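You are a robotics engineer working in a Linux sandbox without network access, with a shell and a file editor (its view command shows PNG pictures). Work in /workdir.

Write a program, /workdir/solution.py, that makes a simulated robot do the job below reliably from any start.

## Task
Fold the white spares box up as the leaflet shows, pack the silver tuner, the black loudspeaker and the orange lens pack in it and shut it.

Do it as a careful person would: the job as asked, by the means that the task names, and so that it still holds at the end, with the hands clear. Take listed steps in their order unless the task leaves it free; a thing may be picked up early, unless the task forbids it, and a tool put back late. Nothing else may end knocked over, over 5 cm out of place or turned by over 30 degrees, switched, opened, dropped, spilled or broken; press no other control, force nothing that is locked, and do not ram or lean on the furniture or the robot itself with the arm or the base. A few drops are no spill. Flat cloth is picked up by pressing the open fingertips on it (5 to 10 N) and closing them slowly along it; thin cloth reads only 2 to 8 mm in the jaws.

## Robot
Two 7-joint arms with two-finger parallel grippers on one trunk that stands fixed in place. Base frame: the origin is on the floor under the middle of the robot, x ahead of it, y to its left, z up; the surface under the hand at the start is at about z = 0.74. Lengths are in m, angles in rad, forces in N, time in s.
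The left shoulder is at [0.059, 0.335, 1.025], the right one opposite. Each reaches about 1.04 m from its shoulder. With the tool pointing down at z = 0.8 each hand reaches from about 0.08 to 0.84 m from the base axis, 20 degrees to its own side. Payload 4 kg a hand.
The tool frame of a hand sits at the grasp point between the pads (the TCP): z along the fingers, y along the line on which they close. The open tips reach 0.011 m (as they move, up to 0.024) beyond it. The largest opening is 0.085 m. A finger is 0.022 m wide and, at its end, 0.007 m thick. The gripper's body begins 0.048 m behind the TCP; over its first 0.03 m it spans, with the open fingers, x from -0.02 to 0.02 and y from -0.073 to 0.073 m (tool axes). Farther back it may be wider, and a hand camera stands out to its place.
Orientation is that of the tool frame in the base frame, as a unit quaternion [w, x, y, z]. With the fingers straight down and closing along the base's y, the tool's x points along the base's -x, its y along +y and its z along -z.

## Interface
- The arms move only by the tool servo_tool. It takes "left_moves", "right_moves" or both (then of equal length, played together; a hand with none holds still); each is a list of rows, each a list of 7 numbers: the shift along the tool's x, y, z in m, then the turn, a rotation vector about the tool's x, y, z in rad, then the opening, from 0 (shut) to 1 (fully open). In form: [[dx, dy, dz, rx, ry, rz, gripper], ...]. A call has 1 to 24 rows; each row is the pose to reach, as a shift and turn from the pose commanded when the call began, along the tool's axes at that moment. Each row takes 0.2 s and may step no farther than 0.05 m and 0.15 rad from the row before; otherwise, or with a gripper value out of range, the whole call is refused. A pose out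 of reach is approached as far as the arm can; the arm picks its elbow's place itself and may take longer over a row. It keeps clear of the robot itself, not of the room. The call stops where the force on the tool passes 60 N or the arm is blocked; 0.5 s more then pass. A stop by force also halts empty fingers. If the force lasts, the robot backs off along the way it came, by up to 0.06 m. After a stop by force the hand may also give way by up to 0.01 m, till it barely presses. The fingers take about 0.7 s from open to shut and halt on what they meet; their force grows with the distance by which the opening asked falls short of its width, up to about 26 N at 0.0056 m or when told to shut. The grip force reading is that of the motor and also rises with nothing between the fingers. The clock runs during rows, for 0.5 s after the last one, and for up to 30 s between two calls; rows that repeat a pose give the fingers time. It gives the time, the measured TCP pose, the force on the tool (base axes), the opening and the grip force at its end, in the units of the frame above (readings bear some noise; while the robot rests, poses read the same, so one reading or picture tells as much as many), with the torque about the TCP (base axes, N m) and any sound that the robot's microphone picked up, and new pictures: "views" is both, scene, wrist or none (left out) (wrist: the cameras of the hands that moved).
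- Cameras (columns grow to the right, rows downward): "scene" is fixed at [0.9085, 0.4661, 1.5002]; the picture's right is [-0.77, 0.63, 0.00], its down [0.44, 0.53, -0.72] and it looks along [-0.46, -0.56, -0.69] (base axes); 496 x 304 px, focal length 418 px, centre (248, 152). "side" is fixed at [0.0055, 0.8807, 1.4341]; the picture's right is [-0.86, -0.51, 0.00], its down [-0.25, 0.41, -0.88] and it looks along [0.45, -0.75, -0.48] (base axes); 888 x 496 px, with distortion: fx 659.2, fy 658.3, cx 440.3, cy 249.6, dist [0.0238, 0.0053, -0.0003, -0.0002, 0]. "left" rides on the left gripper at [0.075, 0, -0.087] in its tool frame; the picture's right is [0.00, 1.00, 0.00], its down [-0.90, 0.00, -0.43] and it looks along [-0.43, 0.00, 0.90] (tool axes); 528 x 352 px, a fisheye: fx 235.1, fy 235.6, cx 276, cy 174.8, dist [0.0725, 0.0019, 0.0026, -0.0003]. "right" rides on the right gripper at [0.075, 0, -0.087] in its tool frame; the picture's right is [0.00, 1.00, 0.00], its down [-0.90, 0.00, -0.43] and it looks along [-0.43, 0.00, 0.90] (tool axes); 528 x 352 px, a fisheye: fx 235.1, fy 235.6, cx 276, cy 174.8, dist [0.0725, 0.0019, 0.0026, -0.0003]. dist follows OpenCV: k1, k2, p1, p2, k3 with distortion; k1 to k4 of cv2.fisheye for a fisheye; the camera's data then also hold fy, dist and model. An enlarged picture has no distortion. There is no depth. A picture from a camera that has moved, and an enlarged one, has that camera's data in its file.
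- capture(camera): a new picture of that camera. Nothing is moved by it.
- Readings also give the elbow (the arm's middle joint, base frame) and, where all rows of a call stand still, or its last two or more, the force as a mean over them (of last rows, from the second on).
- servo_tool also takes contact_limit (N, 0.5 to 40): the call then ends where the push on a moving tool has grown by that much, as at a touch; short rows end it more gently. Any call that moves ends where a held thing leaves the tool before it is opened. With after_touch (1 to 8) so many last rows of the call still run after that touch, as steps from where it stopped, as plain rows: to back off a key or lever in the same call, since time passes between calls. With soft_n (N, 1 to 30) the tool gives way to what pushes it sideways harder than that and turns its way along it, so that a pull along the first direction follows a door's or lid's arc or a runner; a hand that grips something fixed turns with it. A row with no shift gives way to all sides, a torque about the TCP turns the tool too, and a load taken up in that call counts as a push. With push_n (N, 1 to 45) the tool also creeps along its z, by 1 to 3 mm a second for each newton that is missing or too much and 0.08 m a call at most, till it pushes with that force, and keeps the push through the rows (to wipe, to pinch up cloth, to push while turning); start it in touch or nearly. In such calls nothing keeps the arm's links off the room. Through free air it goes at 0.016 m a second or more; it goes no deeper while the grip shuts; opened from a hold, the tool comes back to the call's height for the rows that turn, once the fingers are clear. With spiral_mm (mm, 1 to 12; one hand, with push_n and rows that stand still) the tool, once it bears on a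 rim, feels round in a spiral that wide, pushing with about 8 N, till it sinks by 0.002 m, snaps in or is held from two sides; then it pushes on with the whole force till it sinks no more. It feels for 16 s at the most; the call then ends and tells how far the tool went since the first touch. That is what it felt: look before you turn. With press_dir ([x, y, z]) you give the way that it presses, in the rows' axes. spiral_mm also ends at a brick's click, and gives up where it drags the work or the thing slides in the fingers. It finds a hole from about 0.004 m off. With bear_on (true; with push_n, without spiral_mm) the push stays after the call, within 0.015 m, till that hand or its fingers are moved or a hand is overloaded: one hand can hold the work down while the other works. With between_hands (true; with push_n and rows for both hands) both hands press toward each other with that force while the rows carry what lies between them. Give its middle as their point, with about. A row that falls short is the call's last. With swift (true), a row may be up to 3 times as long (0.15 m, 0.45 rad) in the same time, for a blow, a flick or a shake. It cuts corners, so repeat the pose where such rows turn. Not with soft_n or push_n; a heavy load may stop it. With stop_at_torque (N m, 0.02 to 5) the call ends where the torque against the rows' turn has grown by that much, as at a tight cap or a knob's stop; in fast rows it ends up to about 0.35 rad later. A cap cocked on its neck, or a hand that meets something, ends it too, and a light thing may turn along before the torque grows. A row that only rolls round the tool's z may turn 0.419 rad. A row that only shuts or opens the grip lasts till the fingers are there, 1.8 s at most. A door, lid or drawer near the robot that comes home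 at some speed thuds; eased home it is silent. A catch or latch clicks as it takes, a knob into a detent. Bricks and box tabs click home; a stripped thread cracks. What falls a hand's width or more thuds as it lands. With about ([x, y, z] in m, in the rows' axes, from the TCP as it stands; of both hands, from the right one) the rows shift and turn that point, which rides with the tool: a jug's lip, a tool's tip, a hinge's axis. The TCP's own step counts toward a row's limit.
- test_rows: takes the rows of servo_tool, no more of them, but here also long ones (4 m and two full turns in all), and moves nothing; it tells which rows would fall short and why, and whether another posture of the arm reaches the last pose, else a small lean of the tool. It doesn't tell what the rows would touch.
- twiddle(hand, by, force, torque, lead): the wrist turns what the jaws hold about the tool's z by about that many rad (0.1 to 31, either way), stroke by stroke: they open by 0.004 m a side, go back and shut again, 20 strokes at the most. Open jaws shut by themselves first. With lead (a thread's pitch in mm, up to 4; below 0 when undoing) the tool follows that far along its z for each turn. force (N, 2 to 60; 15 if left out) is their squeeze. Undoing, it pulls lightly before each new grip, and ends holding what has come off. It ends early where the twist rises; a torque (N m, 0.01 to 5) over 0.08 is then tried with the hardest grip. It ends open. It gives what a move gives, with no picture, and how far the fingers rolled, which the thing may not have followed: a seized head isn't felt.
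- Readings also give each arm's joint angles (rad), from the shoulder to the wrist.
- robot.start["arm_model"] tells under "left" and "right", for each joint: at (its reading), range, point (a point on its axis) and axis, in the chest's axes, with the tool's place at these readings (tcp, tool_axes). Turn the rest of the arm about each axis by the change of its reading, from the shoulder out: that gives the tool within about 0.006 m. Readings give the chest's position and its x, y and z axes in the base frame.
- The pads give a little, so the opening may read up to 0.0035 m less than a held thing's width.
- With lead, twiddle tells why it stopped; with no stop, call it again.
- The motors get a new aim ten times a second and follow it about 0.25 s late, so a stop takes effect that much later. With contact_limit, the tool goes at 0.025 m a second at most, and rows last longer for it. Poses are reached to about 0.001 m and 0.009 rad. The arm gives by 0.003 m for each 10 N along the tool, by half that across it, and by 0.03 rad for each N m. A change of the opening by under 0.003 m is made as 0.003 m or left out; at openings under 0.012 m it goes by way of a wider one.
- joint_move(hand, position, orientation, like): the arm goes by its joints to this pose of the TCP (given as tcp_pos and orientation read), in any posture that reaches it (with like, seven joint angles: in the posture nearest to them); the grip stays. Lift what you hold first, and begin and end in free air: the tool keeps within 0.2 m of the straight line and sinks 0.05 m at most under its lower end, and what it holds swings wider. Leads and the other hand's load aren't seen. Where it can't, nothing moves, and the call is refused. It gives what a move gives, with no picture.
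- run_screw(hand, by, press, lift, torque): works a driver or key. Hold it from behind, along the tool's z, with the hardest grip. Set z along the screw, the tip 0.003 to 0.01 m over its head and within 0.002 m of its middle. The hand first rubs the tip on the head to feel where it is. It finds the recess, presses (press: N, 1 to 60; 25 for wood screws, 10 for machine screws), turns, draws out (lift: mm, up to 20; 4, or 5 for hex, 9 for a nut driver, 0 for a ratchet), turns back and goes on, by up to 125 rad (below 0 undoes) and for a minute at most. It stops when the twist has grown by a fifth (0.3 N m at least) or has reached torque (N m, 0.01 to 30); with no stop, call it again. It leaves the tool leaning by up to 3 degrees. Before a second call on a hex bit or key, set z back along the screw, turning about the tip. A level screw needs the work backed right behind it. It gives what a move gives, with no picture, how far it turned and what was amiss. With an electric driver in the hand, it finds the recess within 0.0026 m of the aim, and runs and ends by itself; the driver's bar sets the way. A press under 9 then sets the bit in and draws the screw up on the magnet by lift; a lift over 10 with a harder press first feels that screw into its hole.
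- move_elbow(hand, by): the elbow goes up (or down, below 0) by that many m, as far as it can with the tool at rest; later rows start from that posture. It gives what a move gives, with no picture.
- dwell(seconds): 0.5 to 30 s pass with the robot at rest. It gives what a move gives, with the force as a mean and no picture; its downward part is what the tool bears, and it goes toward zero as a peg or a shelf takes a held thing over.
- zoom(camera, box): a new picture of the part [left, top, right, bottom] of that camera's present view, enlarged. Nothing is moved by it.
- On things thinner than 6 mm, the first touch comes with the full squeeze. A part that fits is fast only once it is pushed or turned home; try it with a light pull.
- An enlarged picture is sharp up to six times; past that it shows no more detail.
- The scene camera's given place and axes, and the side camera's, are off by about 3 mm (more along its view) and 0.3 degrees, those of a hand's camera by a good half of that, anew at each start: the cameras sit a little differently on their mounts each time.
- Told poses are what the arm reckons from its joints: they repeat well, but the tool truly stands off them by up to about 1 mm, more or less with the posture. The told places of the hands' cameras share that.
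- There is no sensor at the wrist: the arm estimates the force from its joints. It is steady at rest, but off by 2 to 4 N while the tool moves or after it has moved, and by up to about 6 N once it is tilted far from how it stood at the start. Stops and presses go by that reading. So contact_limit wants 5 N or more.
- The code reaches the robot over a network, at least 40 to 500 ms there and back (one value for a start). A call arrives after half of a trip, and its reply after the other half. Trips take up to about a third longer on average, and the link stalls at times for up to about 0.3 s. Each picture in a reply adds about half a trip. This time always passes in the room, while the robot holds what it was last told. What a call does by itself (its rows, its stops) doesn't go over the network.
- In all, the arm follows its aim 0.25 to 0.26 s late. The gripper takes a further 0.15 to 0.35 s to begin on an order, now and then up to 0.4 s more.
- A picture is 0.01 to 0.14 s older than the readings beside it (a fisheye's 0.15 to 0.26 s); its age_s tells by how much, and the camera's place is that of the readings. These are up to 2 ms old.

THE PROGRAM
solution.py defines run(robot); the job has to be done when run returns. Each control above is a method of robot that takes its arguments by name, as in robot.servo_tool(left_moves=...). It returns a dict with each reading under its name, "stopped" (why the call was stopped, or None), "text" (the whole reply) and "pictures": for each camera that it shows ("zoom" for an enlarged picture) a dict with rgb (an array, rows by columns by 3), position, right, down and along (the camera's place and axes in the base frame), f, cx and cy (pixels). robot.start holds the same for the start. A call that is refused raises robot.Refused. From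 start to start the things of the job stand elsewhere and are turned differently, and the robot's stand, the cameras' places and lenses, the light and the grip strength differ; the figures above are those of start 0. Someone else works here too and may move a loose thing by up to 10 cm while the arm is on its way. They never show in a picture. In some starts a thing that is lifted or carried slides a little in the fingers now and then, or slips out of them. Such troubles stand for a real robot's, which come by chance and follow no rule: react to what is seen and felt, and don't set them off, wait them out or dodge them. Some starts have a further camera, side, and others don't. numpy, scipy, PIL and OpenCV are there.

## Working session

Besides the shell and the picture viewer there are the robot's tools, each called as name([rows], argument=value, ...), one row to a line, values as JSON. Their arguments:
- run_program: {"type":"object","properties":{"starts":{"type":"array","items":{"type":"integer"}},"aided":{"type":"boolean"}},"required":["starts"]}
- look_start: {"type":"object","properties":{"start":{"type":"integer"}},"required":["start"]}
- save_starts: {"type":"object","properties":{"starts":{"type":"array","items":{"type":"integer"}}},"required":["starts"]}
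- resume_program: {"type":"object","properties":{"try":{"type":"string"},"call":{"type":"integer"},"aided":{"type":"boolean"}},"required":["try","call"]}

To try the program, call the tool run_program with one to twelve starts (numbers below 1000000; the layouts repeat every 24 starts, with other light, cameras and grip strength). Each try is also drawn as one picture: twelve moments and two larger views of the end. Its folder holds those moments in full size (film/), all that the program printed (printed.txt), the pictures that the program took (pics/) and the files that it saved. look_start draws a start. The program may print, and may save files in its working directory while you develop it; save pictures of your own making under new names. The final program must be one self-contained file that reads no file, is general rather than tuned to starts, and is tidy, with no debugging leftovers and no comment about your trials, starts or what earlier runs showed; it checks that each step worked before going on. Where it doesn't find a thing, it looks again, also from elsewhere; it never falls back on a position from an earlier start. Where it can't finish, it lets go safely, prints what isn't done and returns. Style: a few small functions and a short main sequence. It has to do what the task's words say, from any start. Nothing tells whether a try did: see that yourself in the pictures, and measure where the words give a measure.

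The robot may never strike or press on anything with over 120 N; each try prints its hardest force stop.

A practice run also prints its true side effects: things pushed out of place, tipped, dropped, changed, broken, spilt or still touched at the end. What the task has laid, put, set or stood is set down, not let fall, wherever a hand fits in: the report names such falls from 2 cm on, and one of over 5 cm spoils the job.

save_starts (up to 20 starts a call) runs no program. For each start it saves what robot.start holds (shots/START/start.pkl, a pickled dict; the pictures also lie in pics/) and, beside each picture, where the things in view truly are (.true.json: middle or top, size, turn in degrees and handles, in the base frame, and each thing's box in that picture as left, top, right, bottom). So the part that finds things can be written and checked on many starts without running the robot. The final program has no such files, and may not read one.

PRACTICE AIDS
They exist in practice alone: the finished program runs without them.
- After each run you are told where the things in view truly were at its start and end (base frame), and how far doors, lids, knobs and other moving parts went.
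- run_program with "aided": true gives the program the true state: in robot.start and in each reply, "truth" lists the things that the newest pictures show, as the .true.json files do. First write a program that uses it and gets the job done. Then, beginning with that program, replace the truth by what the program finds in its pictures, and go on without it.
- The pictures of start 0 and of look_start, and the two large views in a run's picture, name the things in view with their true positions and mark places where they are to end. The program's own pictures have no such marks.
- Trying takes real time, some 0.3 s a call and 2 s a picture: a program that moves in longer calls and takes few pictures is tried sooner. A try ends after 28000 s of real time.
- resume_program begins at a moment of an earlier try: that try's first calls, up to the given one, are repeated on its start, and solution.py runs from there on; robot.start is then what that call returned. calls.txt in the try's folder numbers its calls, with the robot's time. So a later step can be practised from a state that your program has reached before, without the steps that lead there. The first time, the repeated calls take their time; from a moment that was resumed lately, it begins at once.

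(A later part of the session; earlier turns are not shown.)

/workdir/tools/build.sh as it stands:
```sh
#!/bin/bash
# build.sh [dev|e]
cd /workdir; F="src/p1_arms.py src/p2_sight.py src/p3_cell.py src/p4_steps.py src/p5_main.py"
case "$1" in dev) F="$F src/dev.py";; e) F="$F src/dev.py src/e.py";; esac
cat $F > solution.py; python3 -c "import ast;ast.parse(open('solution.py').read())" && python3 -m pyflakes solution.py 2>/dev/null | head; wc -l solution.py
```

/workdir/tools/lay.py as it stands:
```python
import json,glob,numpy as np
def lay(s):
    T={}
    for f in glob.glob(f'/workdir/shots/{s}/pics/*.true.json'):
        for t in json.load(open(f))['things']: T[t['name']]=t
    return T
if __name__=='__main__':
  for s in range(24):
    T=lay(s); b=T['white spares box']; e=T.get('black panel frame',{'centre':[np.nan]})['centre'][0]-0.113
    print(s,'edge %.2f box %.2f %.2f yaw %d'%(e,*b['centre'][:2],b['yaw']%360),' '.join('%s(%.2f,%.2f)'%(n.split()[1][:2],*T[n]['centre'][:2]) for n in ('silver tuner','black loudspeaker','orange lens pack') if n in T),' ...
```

```bash
cd /workdir; cat src/p4_steps.py
```

```text
# ---------------------------------------------------------------- moving the box

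def between(start, goal, share):
    return Place(start.x + (goal.x - start.x) * share, start.y + (goal.y - start.y) * share,
                 start.yaw + wrap(goal.yaw - start.yaw) * share)


def slide_blank(cell, goal):
    """Slides the flat blank over the table, with a corner of each open fingertip resting in one of its slots."""
    def pose(share, height):
        return opened(between(cell.place, goal, share).touch([0, -76.3, height], stance(-90, 40, 90)), OPEN)

    cell.move(right=cell.over("right", pose(0, 60)))
    cell.confirm("right")
    cell.move(right=[pose(0, 6)])
    cell.seek("right", pose(0, 6))
    cell.move(step=15, right=[pose(0, -9)] * 2)
    cell.move(step=15, right=[pose(share, -9) for share in (0.25, 0.5, 0.75, 1, 1)])
    cell.move(right=[shifted(cell.aim["right"], (pose(1, 0)[:3] - cell.tip("right")) * [1, 1, 0])])
    cell.box.update(x=goal.x, y=goal.y, yaw=goal.yaw)


def slide_tray(cell, goal):
    """Slides the tray over the table by its front wall."""
    def pose(share, opening, height=25):
        return between(cell.place, goal, share).pose([0, -78.5, height], stance(0), opening)

    cell.move(left=cell.over("left", pose(0, 35, 75)))
    cell.confirm("right")
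    cell.move(left=[pose(0, 35), pose(0, 0), pose(0, 0), pose(0, 0)])
    try:
        cell.move(step=20, carrying=True, left=[pose(share, 0) for share in (0.5, 1, 1)])
    finally:
        cell.move(left=[opened(cell.aim["left"], 35)] * 3)
    cell.box.update(x=goal.x, y=goal.y, yaw=goal.yaw)


def work_place(cell):
    """Where the box stands square to the robot, with room for the arms between it, the things and the wall."""
    x = cell.edge + (160 if cell.edge < 420 else 100)
    if len(cell.packed) == len(THINGS):
        return Place(x, max(cell.box["y"], cell.end + 720), 180)
    y, room, breadth = (-135, 265, 230) if cell.flat() else (-20, 170, 200)
    for thing in cell.things.values():
        if abs(thing["x"] - x) < breadth:
            y = min(y, thing["y"] - room * np.sqrt(1 - ((thing["x"] - x) / breadth) ** 2))
    return Place(x, y, 180)


# ---------------------------------------------------------------- folding

OFF_MIDDLE = -15  # the left hand works the front here, which leaves room for the right one beside it


def fold(cell, name, to, stay=0):
    """The right hand folds a flat panel up and on past the angle at which it is to stand, while the left holds."""
    _, crease, bearing, outline = PANELS[name]
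    out = unit(bearing)
    length = max(np.subtract(outline, crease) @ out[:2])
    middle = np.array([crease[0], crease[1] or {"side": 10, "wing": 210}[name.split()[1]], 0.0])
    upright = stance(-270 if name == "flap" else -180)
    leaning = stance(upright[0], 20 * (name != "flap"), 90)

    def at(radius, height, held=upright):
        return cell.place.touch(middle + out * radius + UP * height, held, -out - UP)

    def arc(angle, radius, held=upright):
        return at(radius * cos(angle) + HALF_CARD * sin(angle), radius * sin(angle) + HALF_CARD * (1 - cos(angle)), held)

    cell.move(right=cell.over("right", at(length + 15, 5)))
    middle += out * crack(cell, at, length, turn(UP, cell.box["yaw"]) @ out)
    radius = length - 10
    cell.move(step=12, right=[at(length + 5, 2), at(length - 5, 3), at(length - 9, 9), at(length - 16, 16)]
              + [arc(angle, radius) for angle in (50, 70)]
              + [arc(angle, radius, leaning) for angle in np.linspace(90, to, 6)])
    cell.seek("right", arc(to, radius, leaning))
    if stay:
        cell.wait(stay)
    cell.move(right=[arc(angle, radius, leaning) for angle in np.linspace(to, 85, 4)[1:]] + [at(10, 70, leaning)])


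def crack(cell, at, length, out):
    """Presses on the edge of a flat panel and lifts it by friction, so that a finger then fits under it.

    Gives how much farther out than expected the edge was met; no edge is met where the panel is already up.
    """
    for force in (18, 21, 24):
        cell.move(right=[at(length + 15, 5), at(length + 15, -1), at(length + 6, -1)])
        pose = at(length - 12, -1)
        for _ in range(5):
            cell.move(step=8, right=[pose])
            offset = (cell.tip("right") - at(length, 0)[:3]) @ out
            lacking, height = force - cell.force("right") @ out, cell.tip("right")[2]
            if offset < -10:
                return 0
            if lacking < 1.5 and height < 0.6:
                break
            pose = shifted(pose, -out * np.clip(0.8 * lacking, 0, 8) - UP * max(0, height + 0.3))
        radius = length - cell.give("right") @ out
        cell.move(step=12, right=[at(offset + radius * cos(angle), radius * sin(angle)) for angle in (15, 35, 55)])
        lifted = np.linalg.norm(cell.give("right")) > 2.5
        cell.move(step=20, right=[at(offset + length * 0.7 + 8, length * 0.7 + 5), at(offset + length + 8, 8)])
        if lifted:
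            return offset
    raise Trouble("an edge could not be lifted")


def sweep_ear(cell, hand, name, held, to=166):
    """Shut fingertips sweep an ear round its upright crease."""
    x, y = SIGN[name.split()[0]], 1 if "back" in name else -1
    finger = np.vstack([TIP_CORNERS, TIP_CORNERS * [0.64, 2.1, 1] - UP * 15]) @ tool_axes(held).T
    way = []
    for angle in [-75, -40, *np.linspace(0, to, 10)]:
        along, push = np.array([-x * sin(angle), y * cos(angle), 0]), np.array([-x * cos(angle), -y * sin(angle), 0])
        lead = np.exp(finger @ push / 2)
        point = np.array([x * 89, y * 78.3, 0]) + along * 42 - push * HALF_CARD - lead @ finger / lead.sum()
        way.append(cell.place.pose([*point[:2], 9 - finger[:4, 2].min()], held))
    cell.move(**{hand: cell.over(hand, way[0])})
    cell.move(step=20, **{hand: way[1:] + way[-1:]})
    cell.move(**{hand: way[-2:-6:-1] + [raised(way[-5], 80)]})


def hold(cell, hand, spot, held):
    cell.move(**{hand: cell.over(hand, cell.place.touch([*spot, 75], held))})
    cell.confirm("right")
    cell.press(hand, spot, held)


def hold_base(cell, hand):
    hold(cell, hand, *(((0, -20), stance(0, 35, -90)) if hand == "left" else ((OFF_MIDDLE, 40), stance(-270, 15, 90))))


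def raise_sides(cell, names):
    hold_base(cell, "left")
    for name in names:
        fold(cell, name, 163)


def turn_back_ears(cell, names):
    hold_base(cell, "left")
    for name in names:
        sweep_ear(cell, "right", name, stance(-180, 8, 90))


def turn_front_ears(cell, names):
    hold_base(cell, "right")
    for name in names:
        sweep_ear(cell, "left", name, stance(0, 8, -90))


def astride(cell, y, z, lean, opening, inset=0):
    """The left hand, leaning to the front, with the tip of its inner pad at (y, z)."""
    across = np.array([0, cos(lean), sin(lean)])
    return cell.place.pose([OFF_MIDDLE, y, z] - across * (opening / 2 + inset), stance(180, lean, -90), opening)


def raise_front(cell):
    """The left hand lifts the free edge by friction, then gets under it and raises the front wall."""
    def edge(y, z):
        return cell.place.touch([OFF_MIDDLE, y, z], stance(270), unit(90) - UP)

    if cell.box["front wall"] < 25:
        cell.move(left=cell.over("left", edge(-194, 15)))
        cell.move(step=8, left=[edge(-192, 6), edge(-190, -1.5), edge(-173.5, -2), edge(-173.5, -2)])
        cell.move(step=6, left=[edge(*point) for point in ((-172.5, 14), (-168, 26), (-160, 36), (-153, 39))])
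        cell.move(left=[edge(-175, 25), edge(-195, 25), astride(cell, -192, 25, 35, 0, 5), astride(cell, -192, 10, 35, 0, 5)])
    else:
        cell.move(left=cell.over("left", astride(cell, -160, 10, 35, 0, 5)))
    cell.move(step=10, left=[astride(cell, y, z, 35, opening, 5) for y, z, opening in (
        (-160, 10, 0), (-152, 24, 0), (-141, 46, 0), (-118, 64, 30), (-94, 72, 52), (-68, 76, 52), (-50, 74, 52))])


def roll_front(cell, _):
    """The left hand rolls the inner wall over the ears and holds it there while the right one presses its tabs home."""
    def on_fold(height):
        return cell.place.touch([69, -77, height], stance(-270, 30, 0))

    def beside():
        return cell.place.pose([95, 10, 90], stance(-270, 12, 0))

    hold_base(cell, "right")
    raise_front(cell)
    for y, z, lean in ((-48, 60, 35), (-48, 48, 33), (-51, 37, 25), (-57, 28, 14), (-54, 19, 6), (-50, 11, 2), (-49, 4, 0),
                       (-54, 6, 0), (-60, 8, -2), (-64, 10, -3), (-68, 12, -4), (-73, 11, -5)):
        opening = (y + 83.2 + max(lean / 20, -0.6 * lean)) / cos(lean)
        cell.move(step=5, left=[astride(cell, y, z, lean, opening)] * 2)
    try:
        cell.move(left=[astride(cell, -77, 9, -5, 8)] * 3)
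        cell.release()
        cell.move(right=[raised(cell.aim["right"], 80), beside(), on_fold(75), on_fold(58)])
        for depth in (45, 38, 31, 24, 17):
            cell.move(step=4, right=[on_fold(depth)] * 2)
            if cell.force("right")[2] > 34:
                break
    finally:
        cell.move(left=[cell.place.pose([OFF_MIDDLE, -78, 12], stance(180), OPEN)] * 5)
        cell.move(right=[raised(cell.measured("right"), 80), beside()])


# ---------------------------------------------------------------- the lid

def behind(cell, point, normal, lean):
    """The right hand's shut fingertips, leaning to the right, against a face of the lid or the back wall."""
    return cell.place.touch(point, stance(-180, lean, 90), normal)


def raise_back(cell, _, tilt=45):
    """The left hand tips the tray by its front wall, and the right one folds the back wall up from below."""
    pivot = np.array([0, -83.0, 0])

    def pinch(angle, opening=0, height=20):
        return cell.place.pose(pivot + turn(unit(0), angle) @ [0, 4.5, height], stance(0, angle, -90), opening)

    def wall(angle, lean, gap=0):
        point = on_panel("back wall", [0, 109.5, -HALF_CARD - gap], {"back wall": angle})
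        return behind(cell, pivot + turn(unit(0), tilt) @ (point - pivot), turn(unit(0), angle + tilt) @ UP, lean)

    cell.move(left=cell.over("left", pinch(0, 35, 75)))
    cell.confirm("right")
    cell.move(left=[pinch(0, 35), pinch(0), pinch(0), pinch(0)], right=[cell.place.pose([0, 350, 110], stance(-180, 15, 90))])
    try:
        if cell.width("left") < 5:
            raise Trouble("the front wall was missed")
        cell.move(carrying=True, left=[pinch(angle) for angle in np.linspace(0, tilt, 9)[1:]])
        cell.move(carrying=True, right=[cell.place.pose([0, 190, 110], stance(-180, 50, 90)), wall(0, 72, 22)])
        way = [wall(angle, 72 - 0.65 * angle) for angle in (0, 15, 30, 45, 60, 75, 93)]
        cell.move(step=12, carrying=True, right=way + way[-1:])
        cell.move(right=way[-2:2:-1] + [wall(45, 40, 60)])
    finally:
        cell.move(right=[cell.place.pose([0, 350, 200], stance(-180, 14, 90))])
        cell.move(left=[pinch(angle) for angle in np.linspace(tilt, 0, 9)] + [pinch(0), pinch(0, 30), pinch(0, 30), pinch(0, 30)])


def press_front(cell):
    """Presses the front wall's rolled top down, so that its tabs sit fully home."""
    rim = cell.place.pose([0, -77, 52], stance(0))
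    cell.move(left=cell.over("left", raised(rim, 60)))
    cell.move(step=4, left=[shifted(rim, -UP * 22)] * 3)


def fold_lid_panels(cell, names):
    """The left hand pins the lid to the table, and the right one folds its wings and its flap."""
    held = stance(0, 35, -90)

    def on_lid(angle):
        return cell.place.touch([0, 81.5 + 113.5 * cos(angle), 113.5 * sin(angle) + 3], held)

    cell.confirm("right")
    cell.move(left=cell.over("left", on_lid(cell.box["back wall"] + 25), 120), right=[cell.place.pose([0, 340, 200], stance(-180, 10, 90))])
    cell.move(step=15, left=[on_lid(angle) for angle in np.linspace(cell.box["back wall"], 1, 4)])
    cell.press("left", (0, 195), held)
    try:
        for name in names:
            fold(cell, name, *((102, 0) if name == "flap" else (171, 4)))
    finally:
        cell.release()
        cell.move(right=[raised(cell.measured("right"), 90), cell.place.pose([0, 350, 150], stance(-180, 10, 90))])
        cell.move(step=15, left=[on_lid(angle) for angle in (0, 10, 20, 30, 45, 60)])


# ---------------------------------------------------------------- packing and shutting

SQUEEZE = 6  # the opening asked of jaws that hold a thing


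def gaping(grip):
    return opened(grip, grip[6] + 28 if grip[6] < 45 else OPEN)


def finger_room(cell, name, grip):
    """How far the fingers, gaping round a thing, keep from the box's walls and from the other things; 14 is plenty."""
    fingers = grip[:3] + np.outer([-0.5, 0.5], tool_axes(grip[3:6])[:, 1]) * gaping(grip)[6]

    def outside(place, length, width, *_):
        return (abs(place.local(fingers)[:, :2]) - [length / 2, width / 2]).max(axis=1)

    return min(14, *abs(outside(cell.place, 174, 158)) - 15,
               *(outside(place_of(thing), *thing["size"]).min() for other, thing in cell.things.items() if other != name))


def grip_on(cell, name):
    """The left hand's pose on a thing: upright, across it if there is room; far off, leaning about the jaws' line."""
    thing, (length, width, _) = cell.things[name], THINGS[name][0]
    spot = np.array([thing["x"], thing["y"], thing["z"] + 4.0])
    grips = [WORLD.pose(spot, stance(wrap(thing["yaw"] + across, 180)), size) for across, size in ((0, width), (90, length))]
    if cell.reaches("left", grips[0]):
        return max(grips, key=lambda grip: finger_room(cell, name, grip))
    away = np.degrees(np.arctan2(*(spot - SHOULDER["left"])[1::-1]))
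    camera = away + wrap(thing["yaw"] - away, 90)
    for lean in range(5, 55):
        pose = WORLD.pose(spot + UP * 10 * sin(lean), stance(camera, lean, camera + 180),
                          width if abs(wrap(camera - thing["yaw"], 180)) < 45 else length)
        if cell.reaches("left", raised(pose, 45)):
            return pose
    raise Unfinished(f"the {name} lies out of reach")


def grasp(cell, grip):
    """Comes down round a thing and grips it."""
    cell.move(left=cell.over("left", raised(gaping(grip), 60), 75))
    cell.move(step=8, gently=True, left=[gaping(grip)])
    if cell.tip("left")[2] > grip[2] + 7:
        raise Trouble("a finger came down on something")
    cell.move(left=[opened(grip, SQUEEZE)] * 5)
    if not cell.holds("left"):
        raise Trouble("nothing is in the jaws")


def take_to(cell, goal):
    """Takes the thing in the left hand to the goal, by way of the box's front, and lowers it till it bears."""
    front = cell.place.world([0, -130, 70])
    cell.move(step=25, carrying=True, left=[raised(cell.aim["left"], 70), np.array([*front, *goal[3:]]), raised(goal, 70)])
    cell.confirm("right")
    cell.move(step=8, carrying=True, gently=True, left=[goal])
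    if cell.tip("left")[2] > goal[2] + 26:
        raise Trouble("something is in the way")
    if not cell.holds("left"):
        raise Trouble("the thing has slipped")


def clear_spot(cell, name, grip):
    """The pose that sets a thing down in front of the box, away from the others."""
    def room(spot):
        return min([90] + [apart(thing, dict(zip("xy", spot))) for other, thing in cell.things.items() if other != name])

    height = grip[2] - cell.things[name]["z"] - 2
    return np.array([*max((cell.place.world([x, -165, height]) for x in (0, -70, 50, -130)), key=room), *grip[3:]])


def move_thing(cell, name):
    """Puts a thing in its place in the box or, from a grip that doesn't fit in there, down in front of the box."""
    grip = grip_on(cell, name)
    fits = not grip[4:6].any() and grip[6] < 45
    goal = cell.place.pose([*THINGS[name][1], 5], stance(180)) if fits else clear_spot(cell, name, grip)
    cell.handled.add(name)
    grasp(cell, grip)
    try:
        take_to(cell, opened(goal, SQUEEZE))
    except Trouble:
        if cell.holds("left"):
            cell.move(step=25, carrying=True, left=cell.over("left", opened(raised(grip, 60), SQUEEZE), 70))
            cell.move(step=8, gently=True, left=[opened(grip, SQUEEZE)])
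        raise
    if fits:
        cell.packed.add(name)


def carry(cell, name):
    """Takes a last look at a thing on the table and moves it."""
    cell.move(left=cell.over("left", opened(raised(grip_on(cell, name), 75), OPEN)))
    cell.confirm("right")
    seen = cell.fit_thing(cell.photo("left"), name, cell.things[name])
    if not seen:
        raise Trouble(f"the {name} is no longer there")
    cell.things[name] = seen
    move_thing(cell, name)


def shut(cell):
    """The right hand swings the lid over; the left one backs the tray, tucks the flap in and presses the lid down."""
    def lid(wall, angle, along, lean, gap=0):
        point = on_panel("lid", [0, 130.5 + along, -HALF_CARD - gap], {"back wall": wall, "lid": angle})
        return behind(cell, point, turn(unit(0), wall + angle) @ UP, lean)

    def front(y, z, lean=12):
        held = stance(270, lean, -90)
        return cell.place.pose([0, y, z] + tool_axes(held)[:, 0] * 11, held)

    cell.move(left=cell.over("left", front(-112, 70, 25)))
    cell.confirm("right")
    cell.move(left=[front(-108, 25, 25)], right=cell.over("right", cell.place.pose([0, 335, 45], stance(-180, 25, 90)), 150))
    cell.move(left=[front(-84, 25, 25)], right=[cell.place.pose([0, 290, 40], stance(-180, 45, 90)), lid(24, 0, 145, 58, 18)])
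    cell.move(step=20, right=[lid(35, 0, 145, 58), lid(45, 0, 140, 60), lid(55, 0, 130, 62), lid(60, 0, 80, 62), lid(65, 0, 45, 58)])
    cell.move(step=10, right=[lid(78, 0, 40, 52), lid(89, 0, 40, 45), lid(89, 15, 40, 45), lid(89, 30, 42, 40),
                              lid(89, 45, 45, 30), lid(89, 58, 48, 30), lid(89, 72, 50, 30)])
    cell.seek("right", lid(90, 73, 50, 30), 15)
    cell.move(left=[front(-125, 25, 25), front(-125, 56)])
    cell.move(step=8, left=[front(-67, 56)] * 2)
    cell.move(step=4, right=[lid(90, 85, 50, 30)] * 2)
    cell.seek("right", lid(90, 83, 50, 30), 22, 4)
    cell.move(left=[front(-95, 58), front(-95, 100), front(-50, 100), front(-50, 85)])
    cell.move(step=8, gently=True, left=[front(-50, 51)])
```

```bash
cd /workdir; cat src/p5_main.py src/dev.py
```

```text
# ---------------------------------------------------------------- the job

def attempt(cell, action, *arguments):
    """Does the action and takes the hands off the box; tells whether it went through."""
    try:
        action(cell, *arguments)
        return True
    except Trouble as trouble:
        print(f"{action.__name__}: {trouble}")
        return False
    finally:
        cell.let_go()


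def off(cell, place, distance, angle):
    """Whether the box is farther than that from the place."""
    return apart(cell.box, vars(place)) > distance or abs(wrap(cell.box["yaw"] - place.yaw)) > angle


def square_up(cell):
    """Slides the box to where both hands reach all of it."""
    cell.home = work_place(cell)
    for _ in range(5):
        if not off(cell, cell.home, 12, 3):
            return
        attempt(cell, slide_blank if cell.flat() else slide_tray, cell.home)
        cell.inspect()
    raise Unfinished("the box would not slide to where both hands reach it")


def keep_square(cell):
    if off(cell, cell.home, 45, 12):
        square_up(cell)


def ensure(cell, action, goals, also=None):
    """Repeats the action till the panels stand as they should.

    goals: {panel: (least angle, usual angle)}; also: usual angles of other panels that the action moves.
    """
    pending = list(goals)
    for _ in range(5):
        keep_square(cell)
        attempt(cell, action, pending)
        cell.inspect({**{name: usual for name, (_, usual) in goals.items()}, **(also or {})})
        pending = [name for name, (least, _) in goals.items() if cell.box[name] < least]
        if not pending:
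            return
    raise Unfinished("the box's " + " and ".join(pending) + " would not fold")


def both(panel, value):
    return {f"{side} {panel}": value for side in SIGN}


def find_all(cell):
    cell.survey()
    attempt(cell, Cell.calibrate)
    cell.inspect()
    square_up(cell)


def fold_tray(cell):
    ensure(cell, raise_sides, both("side", (78, 87)), {**both("front ear", -35), **both("back ear", -35)})
    ensure(cell, turn_back_ears, both("back ear", (25, 85)), both("side", 86))
    ensure(cell, turn_front_ears, both("front ear", (25, 85)), both("side", 85))
    ensure(cell, roll_front, {"front wall": (78, 90)}, {"wall top": 88, "inner wall": 90})
    cell.box.update({"front wall": 90, "wall top": 88, "inner wall": 90, **both("side", 89), **both("front ear", 90)})


def fold_lid(cell):
    square_up(cell)
    ensure(cell, raise_back, {"back wall": (15, 26)})
    attempt(cell, press_front)
    ensure(cell, fold_lid_panels, {**both("wing", (89, 98)), "flap": (35, 52)}, {"back wall": 24})


def stow(cell, name):
    """Carries a thing and tells whether that went through; one that drops into the box is taken up again."""
    earlier, done = cell.look, attempt(cell, carry, name)
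    cell.inspect()
    dropped = not done and cell.newcomer(earlier, name)
    if dropped:
        cell.things[name] = dropped
        moved = attempt(cell, move_thing, name)
        cell.inspect()
        if not moved and cell.newcomer(earlier, name):
            cell.packed.add(name)
    return done


def pack(cell):
    """Packs the things: first those that gave the least trouble, and of these the nearest."""
    failures = dict.fromkeys(THINGS, 0)
    for _ in range(14):
        loose = [name for name in THINGS if name not in cell.packed]
        if not loose:
            return
        keep_square(cell)
        cell.move(right=[cell.place.pose([0, 330, 200], stance(-180, 10, 90))])
        cell.search(loose)
        if not cell.things:
            break
        if cell.box["y"] > work_place(cell).y + 25:
            square_up(cell)
            continue
        name = min(cell.things, key=lambda name: (failures[name], apart(cell.things[name], dict(zip("xy", SHOULDER["left"])))))
        failures[name] += not stow(cell, name)
    raise Unfinished("not packed: " + ", ".join(loose))


def close(cell):
    square_up(cell)
    attempt(cell, press_front)
    for _ in range(5):
        keep_square(cell)
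        attempt(cell, shut)
        cell.inspect({"back wall": 88, "lid": 92, "flap": 88})
        if cell.box["back wall"] + cell.box["lid"] > 175:
            return
    raise Unfinished("the lid would not stay down")


def run(robot):
    cell = Cell(robot)
    steps = [(find_all, "squaring up the blank"), (fold_tray, "folding the tray"), (fold_lid, "folding the lid"),
             (pack, "packing"), (close, "shutting the box")]
    try:
        while steps:
            steps[0][0](cell)
            steps.pop(0)
        print("The box is folded, packed and shut.")
    except (Trouble, Unfinished, robot.Refused) as problem:
        print(f"Stopped: {problem}. Not done: " + ", ".join(words for _, words in steps))
        with contextlib.suppress(Trouble, robot.Refused):
            cell.let_go()
# ---- dev overlay
import sys as _sys, time as _time
_LOG = open("log.txt", "w")
def log(*a, both=False):
    print(*a, file=_LOG); _LOG.flush()
    if both: print(*a)
class Spy:
    def __init__(s, robot):
        s._r = robot; s.start = robot.start; s.Refused = robot.Refused; s.n = 0; s.T = {}; s.fresh = set(); s.note(robot.start); s.time = robot.start.get("time", 0)
    def note(s, r):
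        s.fresh = set(); s.time = r.get("time", getattr(s, "time", 0))
        for t in r.get("truth") or []:
            n = t["name"].replace("white spares box", "").strip() or "box"
            n = n.replace("right ", "near ").replace("left ", "far ").replace("lid wing", "wing").replace("lid flap", "flap")
            s.T[n] = t; s.fresh.add(n)
    def __getattr__(s, name):
        def f(**k):
            r = getattr(s._r, name)(**k); s.n += 1; s.note(r)
            if name == "servo_tool":
                for l in r["text"].split("\n"):
                    if l.strip() and not l.startswith(("stops so", "time", "left_", "right_", "chest", "left joints", "right joints")): log("   >", l[:200])
            return r
        return f
def _short(n): return "".join(w[0] for w in n.split()).upper()
def _true_place(spy):
    A, B = [], []
    for n, p in {"box": (0, 0), "near side": (86.5, 0), "far side": (-86.5, 0), "front wall": (0, -81.5), "back wall": (0, 81.5)}.items():
        if n in spy.fresh and (n == "box" or "pivot" in spy.T[n]):
            A.append(p); B.append(np.array(spy.T[n].get("pivot", spy.T[n]["centre"])[:2]) * 1000)
    if len(A) < 3: return None
    A, B = np.array(A, float), np.array(B); a, b = A - A.mean(0), B - B.mean(0)
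    yaw = np.degrees(np.arctan2((a[:, 0] * b[:, 1] - a[:, 1] * b[:, 0]).sum(), (a * b).sum()))
    return Place(*(B.mean(0) - turn(UP, yaw)[:2, :2] @ A.mean(0)), yaw % 360)
_said = {}
def show(cell, tag):
    spy = cell.robot; out = f"[{spy.n}] {spy.time:.0f}s {tag}: "
    pl = cell.place if "x" in cell.box else WORLD
    for h in HANDS:
        out += f"{h[0].upper()}{np.round(pl.local(cell.tip(h))).astype(int).tolist()}F{np.round(cell.force(h) @ turn(UP, pl.yaw)).astype(int).tolist()}w{cell.width(h):.0f}" + (f"g{cell.reading[h + '_grip_force']:.0f} " if cell.width(h) > 2 and cell.reading[h + '_grip_force'] > 3 else " ")
    ey = cell.reading["right_elbow"][1] * 1000
    if ey < -585: out += f"ELBOW{ey:.0f} "
    for h in HANDS:
        if cell.reading[h + "_joint angles"][1] < 0.03: out += f"J2{h[0]}{cell.reading[h + '_joint angles'][1]:.2f} "
    if "box" in spy.fresh:
        b = spy.T["box"]; out += f"box{np.round(pl.local(np.array(b['centre']) * 1000 - TABLE)).astype(int).tolist()}y{wrap(b['yaw'] - pl.yaw):.0f}t{b['tilt']} "
    for n, t in spy.T.items():
        if "now" in t and n in spy.fresh and abs(t["now"] - _said.get(n, 0)) > 1.5:
            _said[n] = t["now"]; out += f"{_short(n)}={t['now']:.0f} "
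    log(out.replace(", ", ","))
def _wrap(cls, name, after):
    old = getattr(cls, name)
    def f(self, *a, **k):
        fr = _sys._getframe(1); tag = f"{fr.f_code.co_name}:{fr.f_lineno}"
        try: r = old(self, *a, **k)
        except Exception as e:
            show(self, tag + " EXC " + str(e)[:60]); raise
        after(self, tag, r, *a, **k); return r
    setattr(cls, name, f)
_wrap(Arms, "move", lambda c, tag, r, *a, **k: show(c, tag))
_wrap(Arms, "wait", lambda c, tag, r, *a, **k: show(c, tag))
_k = [0]
def _after_fit(c, tag, r, photo, guesses, steps):
    s, q = r; spy = c.robot; tp = _true_place(spy)
    out = f"[{spy.n}] FIT {tag} q{q:.2f} at {s['x']:.1f},{s['y']:.1f},{s['yaw']:.1f} "
    if tp: out += f"err {s['x'] - tp.x:.1f},{s['y'] - tp.y:.1f},{wrap(s['yaw'] - tp.yaw):.1f} "
    if "z" in steps: out += f"z{s['z']:.1f} "
    for n in steps:
        if n in PANELS: out += f"{_short(n)} {s[n]:.0f}" + (f"({spy.T[n]['now']:.0f}) " if n in spy.fresh else " ")
    log(out)
    eye = photo(*WHOLE_TABLE, 8).eye; G = np.vstack([on_ground(eye, f) for f in box_faces(s)])
    v = photo(G.min(0) - 45, G.max(0) + 45, 1.0); m = v.outline(box_faces(s)); rim = m > cv2.erode(m, np.ones((3, 3)))
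    a = np.uint8(np.clip(v.rgb[..., ::-1], 0, 255)); b = np.uint8(127 + 127 * v.card())[..., None].repeat(3, 2); a[rim] = b[rim] = (0, 0, 255)
    cv2.imwrite(f"fit{spy.n:03d}.png", np.hstack([i.transpose(1, 0, 2)[::-1, ::-1] for i in (a, b)]))
_wrap(Cell, "fit_box", _after_fit)
def _after_thing(c, tag, s, photo, name, guess):
    t = c.robot.T.get(name); out = f"[{c.robot.n}] THING {name} guess {guess['x']:.0f},{guess['y']:.0f} "
    if s: out += f"at {s['x']:.0f},{s['y']:.0f},{s['yaw']:.0f} "
    if t: out += f"err {s['x'] - t['centre'][0] * 1000:.1f},{s['y'] - t['centre'][1] * 1000:.1f},{wrap(s['yaw'] - t['yaw'], 180):.0f}" if s else f"true {t['centre']}"
    log(out)
_wrap(Cell, "fit_thing", _after_thing)
_init = Cell.__init__
def _new_init(self, robot): _init(self, Spy(robot))
Cell.__init__ = _new_init
def from_truth(cell, edge):
    """state for a resumed run"""
    cell.edge = edge; cell.end = -700; spy = cell.robot; seen = set()
    for cam in ("scene", "left", "right"): spy.capture(camera=cam); seen |= spy.fresh
    spy.fresh = seen; tp = _true_place(spy)
    cell.box.update(x=tp.x, y=tp.y, yaw=tp.yaw, **{n: spy.T[n]["now"] for n in PANELS if n in spy.T and "now" in spy.T[n]})
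    for n in PANELS:
        if n == "back wall" and n not in spy.T: cell.box[n] = 24
        elif n not in spy.T and n != "base":
            twin = n.replace("near", "FAR").replace("far", "near").replace("FAR", "far")
            cell.box[n] = cell.box[twin] if twin in spy.T else 90 if cell.box["front wall"] > 80 else 0
    for h in HANDS:
        if cell.aim[h][6] < 3: cell.aim[h] = cell.measured(h, 0)
    cell.home = cell.place
    log("resumed", {k: round(v) for k, v in cell.box.items()})
import pickle as _pickle
def _photo(self, hand):
    picture = self.robot.capture(camera=hand)["pictures"][hand]
    balls, mounting = self.bulk(), tool_axes(self.measured(hand)[3:6]) @ self.mounting[hand]
    spy = self.robot; tp = _true_place(spy)
    _pickle.dump(dict(picture={k: v for k, v in picture.items()}, balls=balls, mounting=mounting, box=dict(self.box), things=dict(self.things), edge=self.edge, hand=hand, caller=_sys._getframe(1).f_code.co_name,
                      truth={n: spy.T[n] for n in spy.T}, fresh=set(spy.fresh), place=tp and (tp.x, tp.y, tp.yaw)), open(f"photo{spy.n:03d}.pkl", "wb"))
    return lambda low, high, cell: View(picture, balls, low, high, cell, mounting, self.edge + 4)
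Cell.photo = _photo
```

```bash
cd /workdir; cp -r src src_104; sh tools/build.sh dev; python3 tools/lay.py; cat tools/sm.sh tools/pk.sh tools/lg.sh
```

```text
1297 solution.py
0 edge 0.40 box 0.56 -0.21 yaw 181 tu(0.51,0.18) lo(0.69,0.08) le(0.53,0.07) frame y 0.36
1 edge 0.40 box 0.62 -0.09 yaw 133 tu(0.62,0.16) lo(0.71,0.17) le(0.50,0.09) frame y 0.41
2 edge nan box 0.51 -0.28 yaw 188 tu(0.44,-0.00) lo(0.52,0.12) le(0.62,-0.03) frame y nan
3 edge nan box 0.56 -0.21 yaw 176 tu(0.44,0.09) lo(0.72,0.01) le(0.53,0.05) frame y nan
4 edge 0.35 box 0.53 -0.11 yaw 152 tu(0.68,0.22) lo(0.48,0.15) le(0.57,0.15) frame y 0.41
5 edge 0.35 box 0.54 -0.27 yaw 147 tu(0.55,0.08) lo(0.69,-0.05) le(0.67,0.05) frame y 0.32
6 edge 0.30 box 0.53 -0.06 yaw 168 tu(0.39,0.23) lo(0.35,0.07) le(0.58,0.19) frame y 0.41
7 edge nan box 0.50 -0.18 yaw 142 tu(0.47,0.06) lo(0.56,0.12) le(0.68,0.07) frame y nan
8 edge 0.35 box 0.50 -0.18 yaw 207 tu(0.50,0.12) lo(0.40,0.14) le(0.69,0.03) frame y 0.36
9 edge 0.40 box 0.58 -0.06 yaw 198 tu(0.57,0.24) lo(0.79,0.24) le(0.71,0.13) frame y 0.41
10 edge 0.40 box 0.63 -0.09 yaw 190 tu(0.49,0.16) lo(0.46,0.23) le(0.73,0.12) frame y 0.47
11 edge 0.40 box 0.60 -0.20 yaw 153 tu(0.46,0.09) lo(0.53,0.17) le(0.80,0.07) frame y 0.36
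12 edge nan box 0.49 -0.12 yaw 174 tu(0.49,0.13) lo(0.39,0.19) le(0.58,0.20) frame y nan
13 edge 0.35 box 0.57 -0.14 yaw 162 tu(0.46,0.19) lo(0.59,0.14) le(0.70,0.18) frame y 0.41
14 edge 0.45 box 0.60 -0.16 yaw 182 tu(0.69,0.13) lo(0.60,0.23) le(0.85,0.10) frame y 0.41
15 edge 0.35 box 0.48 -0.18 yaw 181 tu(0.73,-0.02) lo(0.44,0.07) le(0.63,0.02) frame y 0.27
16 edge 0.45 box 0.59 -0.10 yaw 156 tu(0.73,0.11) lo(0.59,0.15) le(0.87,0.02) frame y 0.32
17 edge 0.45 box 0.60 -0.18 yaw 218 tu(0.77,-0.06) lo(0.66,0.11) le(0.86,0.11) frame y 0.36
18 edge 0.40 box 0.56 -0.05 yaw 168 tu(0.52,0.27) lo(0.68,0.18) le(0.46,0.18) frame y 0.47
19 edge 0.50 box 0.64 -0.21 yaw 194 tu(0.73,0.06) lo(0.81,0.14) le(0.63,0.02) frame y 0.36
20 edge nan box 0.56 -0.07 yaw 211 tu(0.47,0.21) lo(0.59,0.26) le(0.70,0.10) frame y nan
21 edge nan box 0.55 -0.11 yaw 194 tu(0.45,0.19) lo(0.66,0.11) le(0.59,0.28) frame y nan
22 edge 0.45 box 0.64 -0.14 yaw 182 tu(0.53,0.23) lo(0.67,0.17) le(0.76,0.20) frame y 0.41
23 edge 0.45 box 0.68 -0.29 yaw 171 tu(0.56,0.00) lo(0.76,0.00) le(0.54,0.08) frame y 0.27
#!/bin/bash
# sm.sh runprefix : exceptions, odd postures and worst fits of each start
for d in /workdir/runs/$1*; do echo "== $(basename $d) $(grep -oE 'ELBOW-[0-9]+' $d/log.txt | sort | tail -1) $(grep -oE 'J2[lr][-0-9.]+' $d/log.txt | sort | head -1) calls $(wc -l < $d/calls.txt)"
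grep -E "FIT inspect.*\(|EXC|leant|thud|THING.*true" $d/log.txt | sed -E 's/FIT inspect:[0-9]+ //; s/at [-0-9.,]+ //; s/ L\[.*//' | cut -c1-${2:-100}; done
#!/bin/bash
# pk.sh runprefix : short packing log
cat $(ls -d /workdir/runs/$1* | tail -1)/log.txt | sed -E 's/R\[[^ ]* ?//; s/ guess [-0-9,]+//' | grep -E "NEWCOMER|EXC|grasp:.*w[0-9]+g|take_to.*,[0-9]\]F|came|slide_tray.*w3[0-9]|THING.*err.*,-?[0-9][0-9]$" | cut -c1-${2:-120}
#!/bin/bash
# lg.sh [run-prefix] : newest run's log
d=$(ls -d /workdir/runs/$1* | tail -1); cat $d/log.txt | cut -c1-${2:-170}
```

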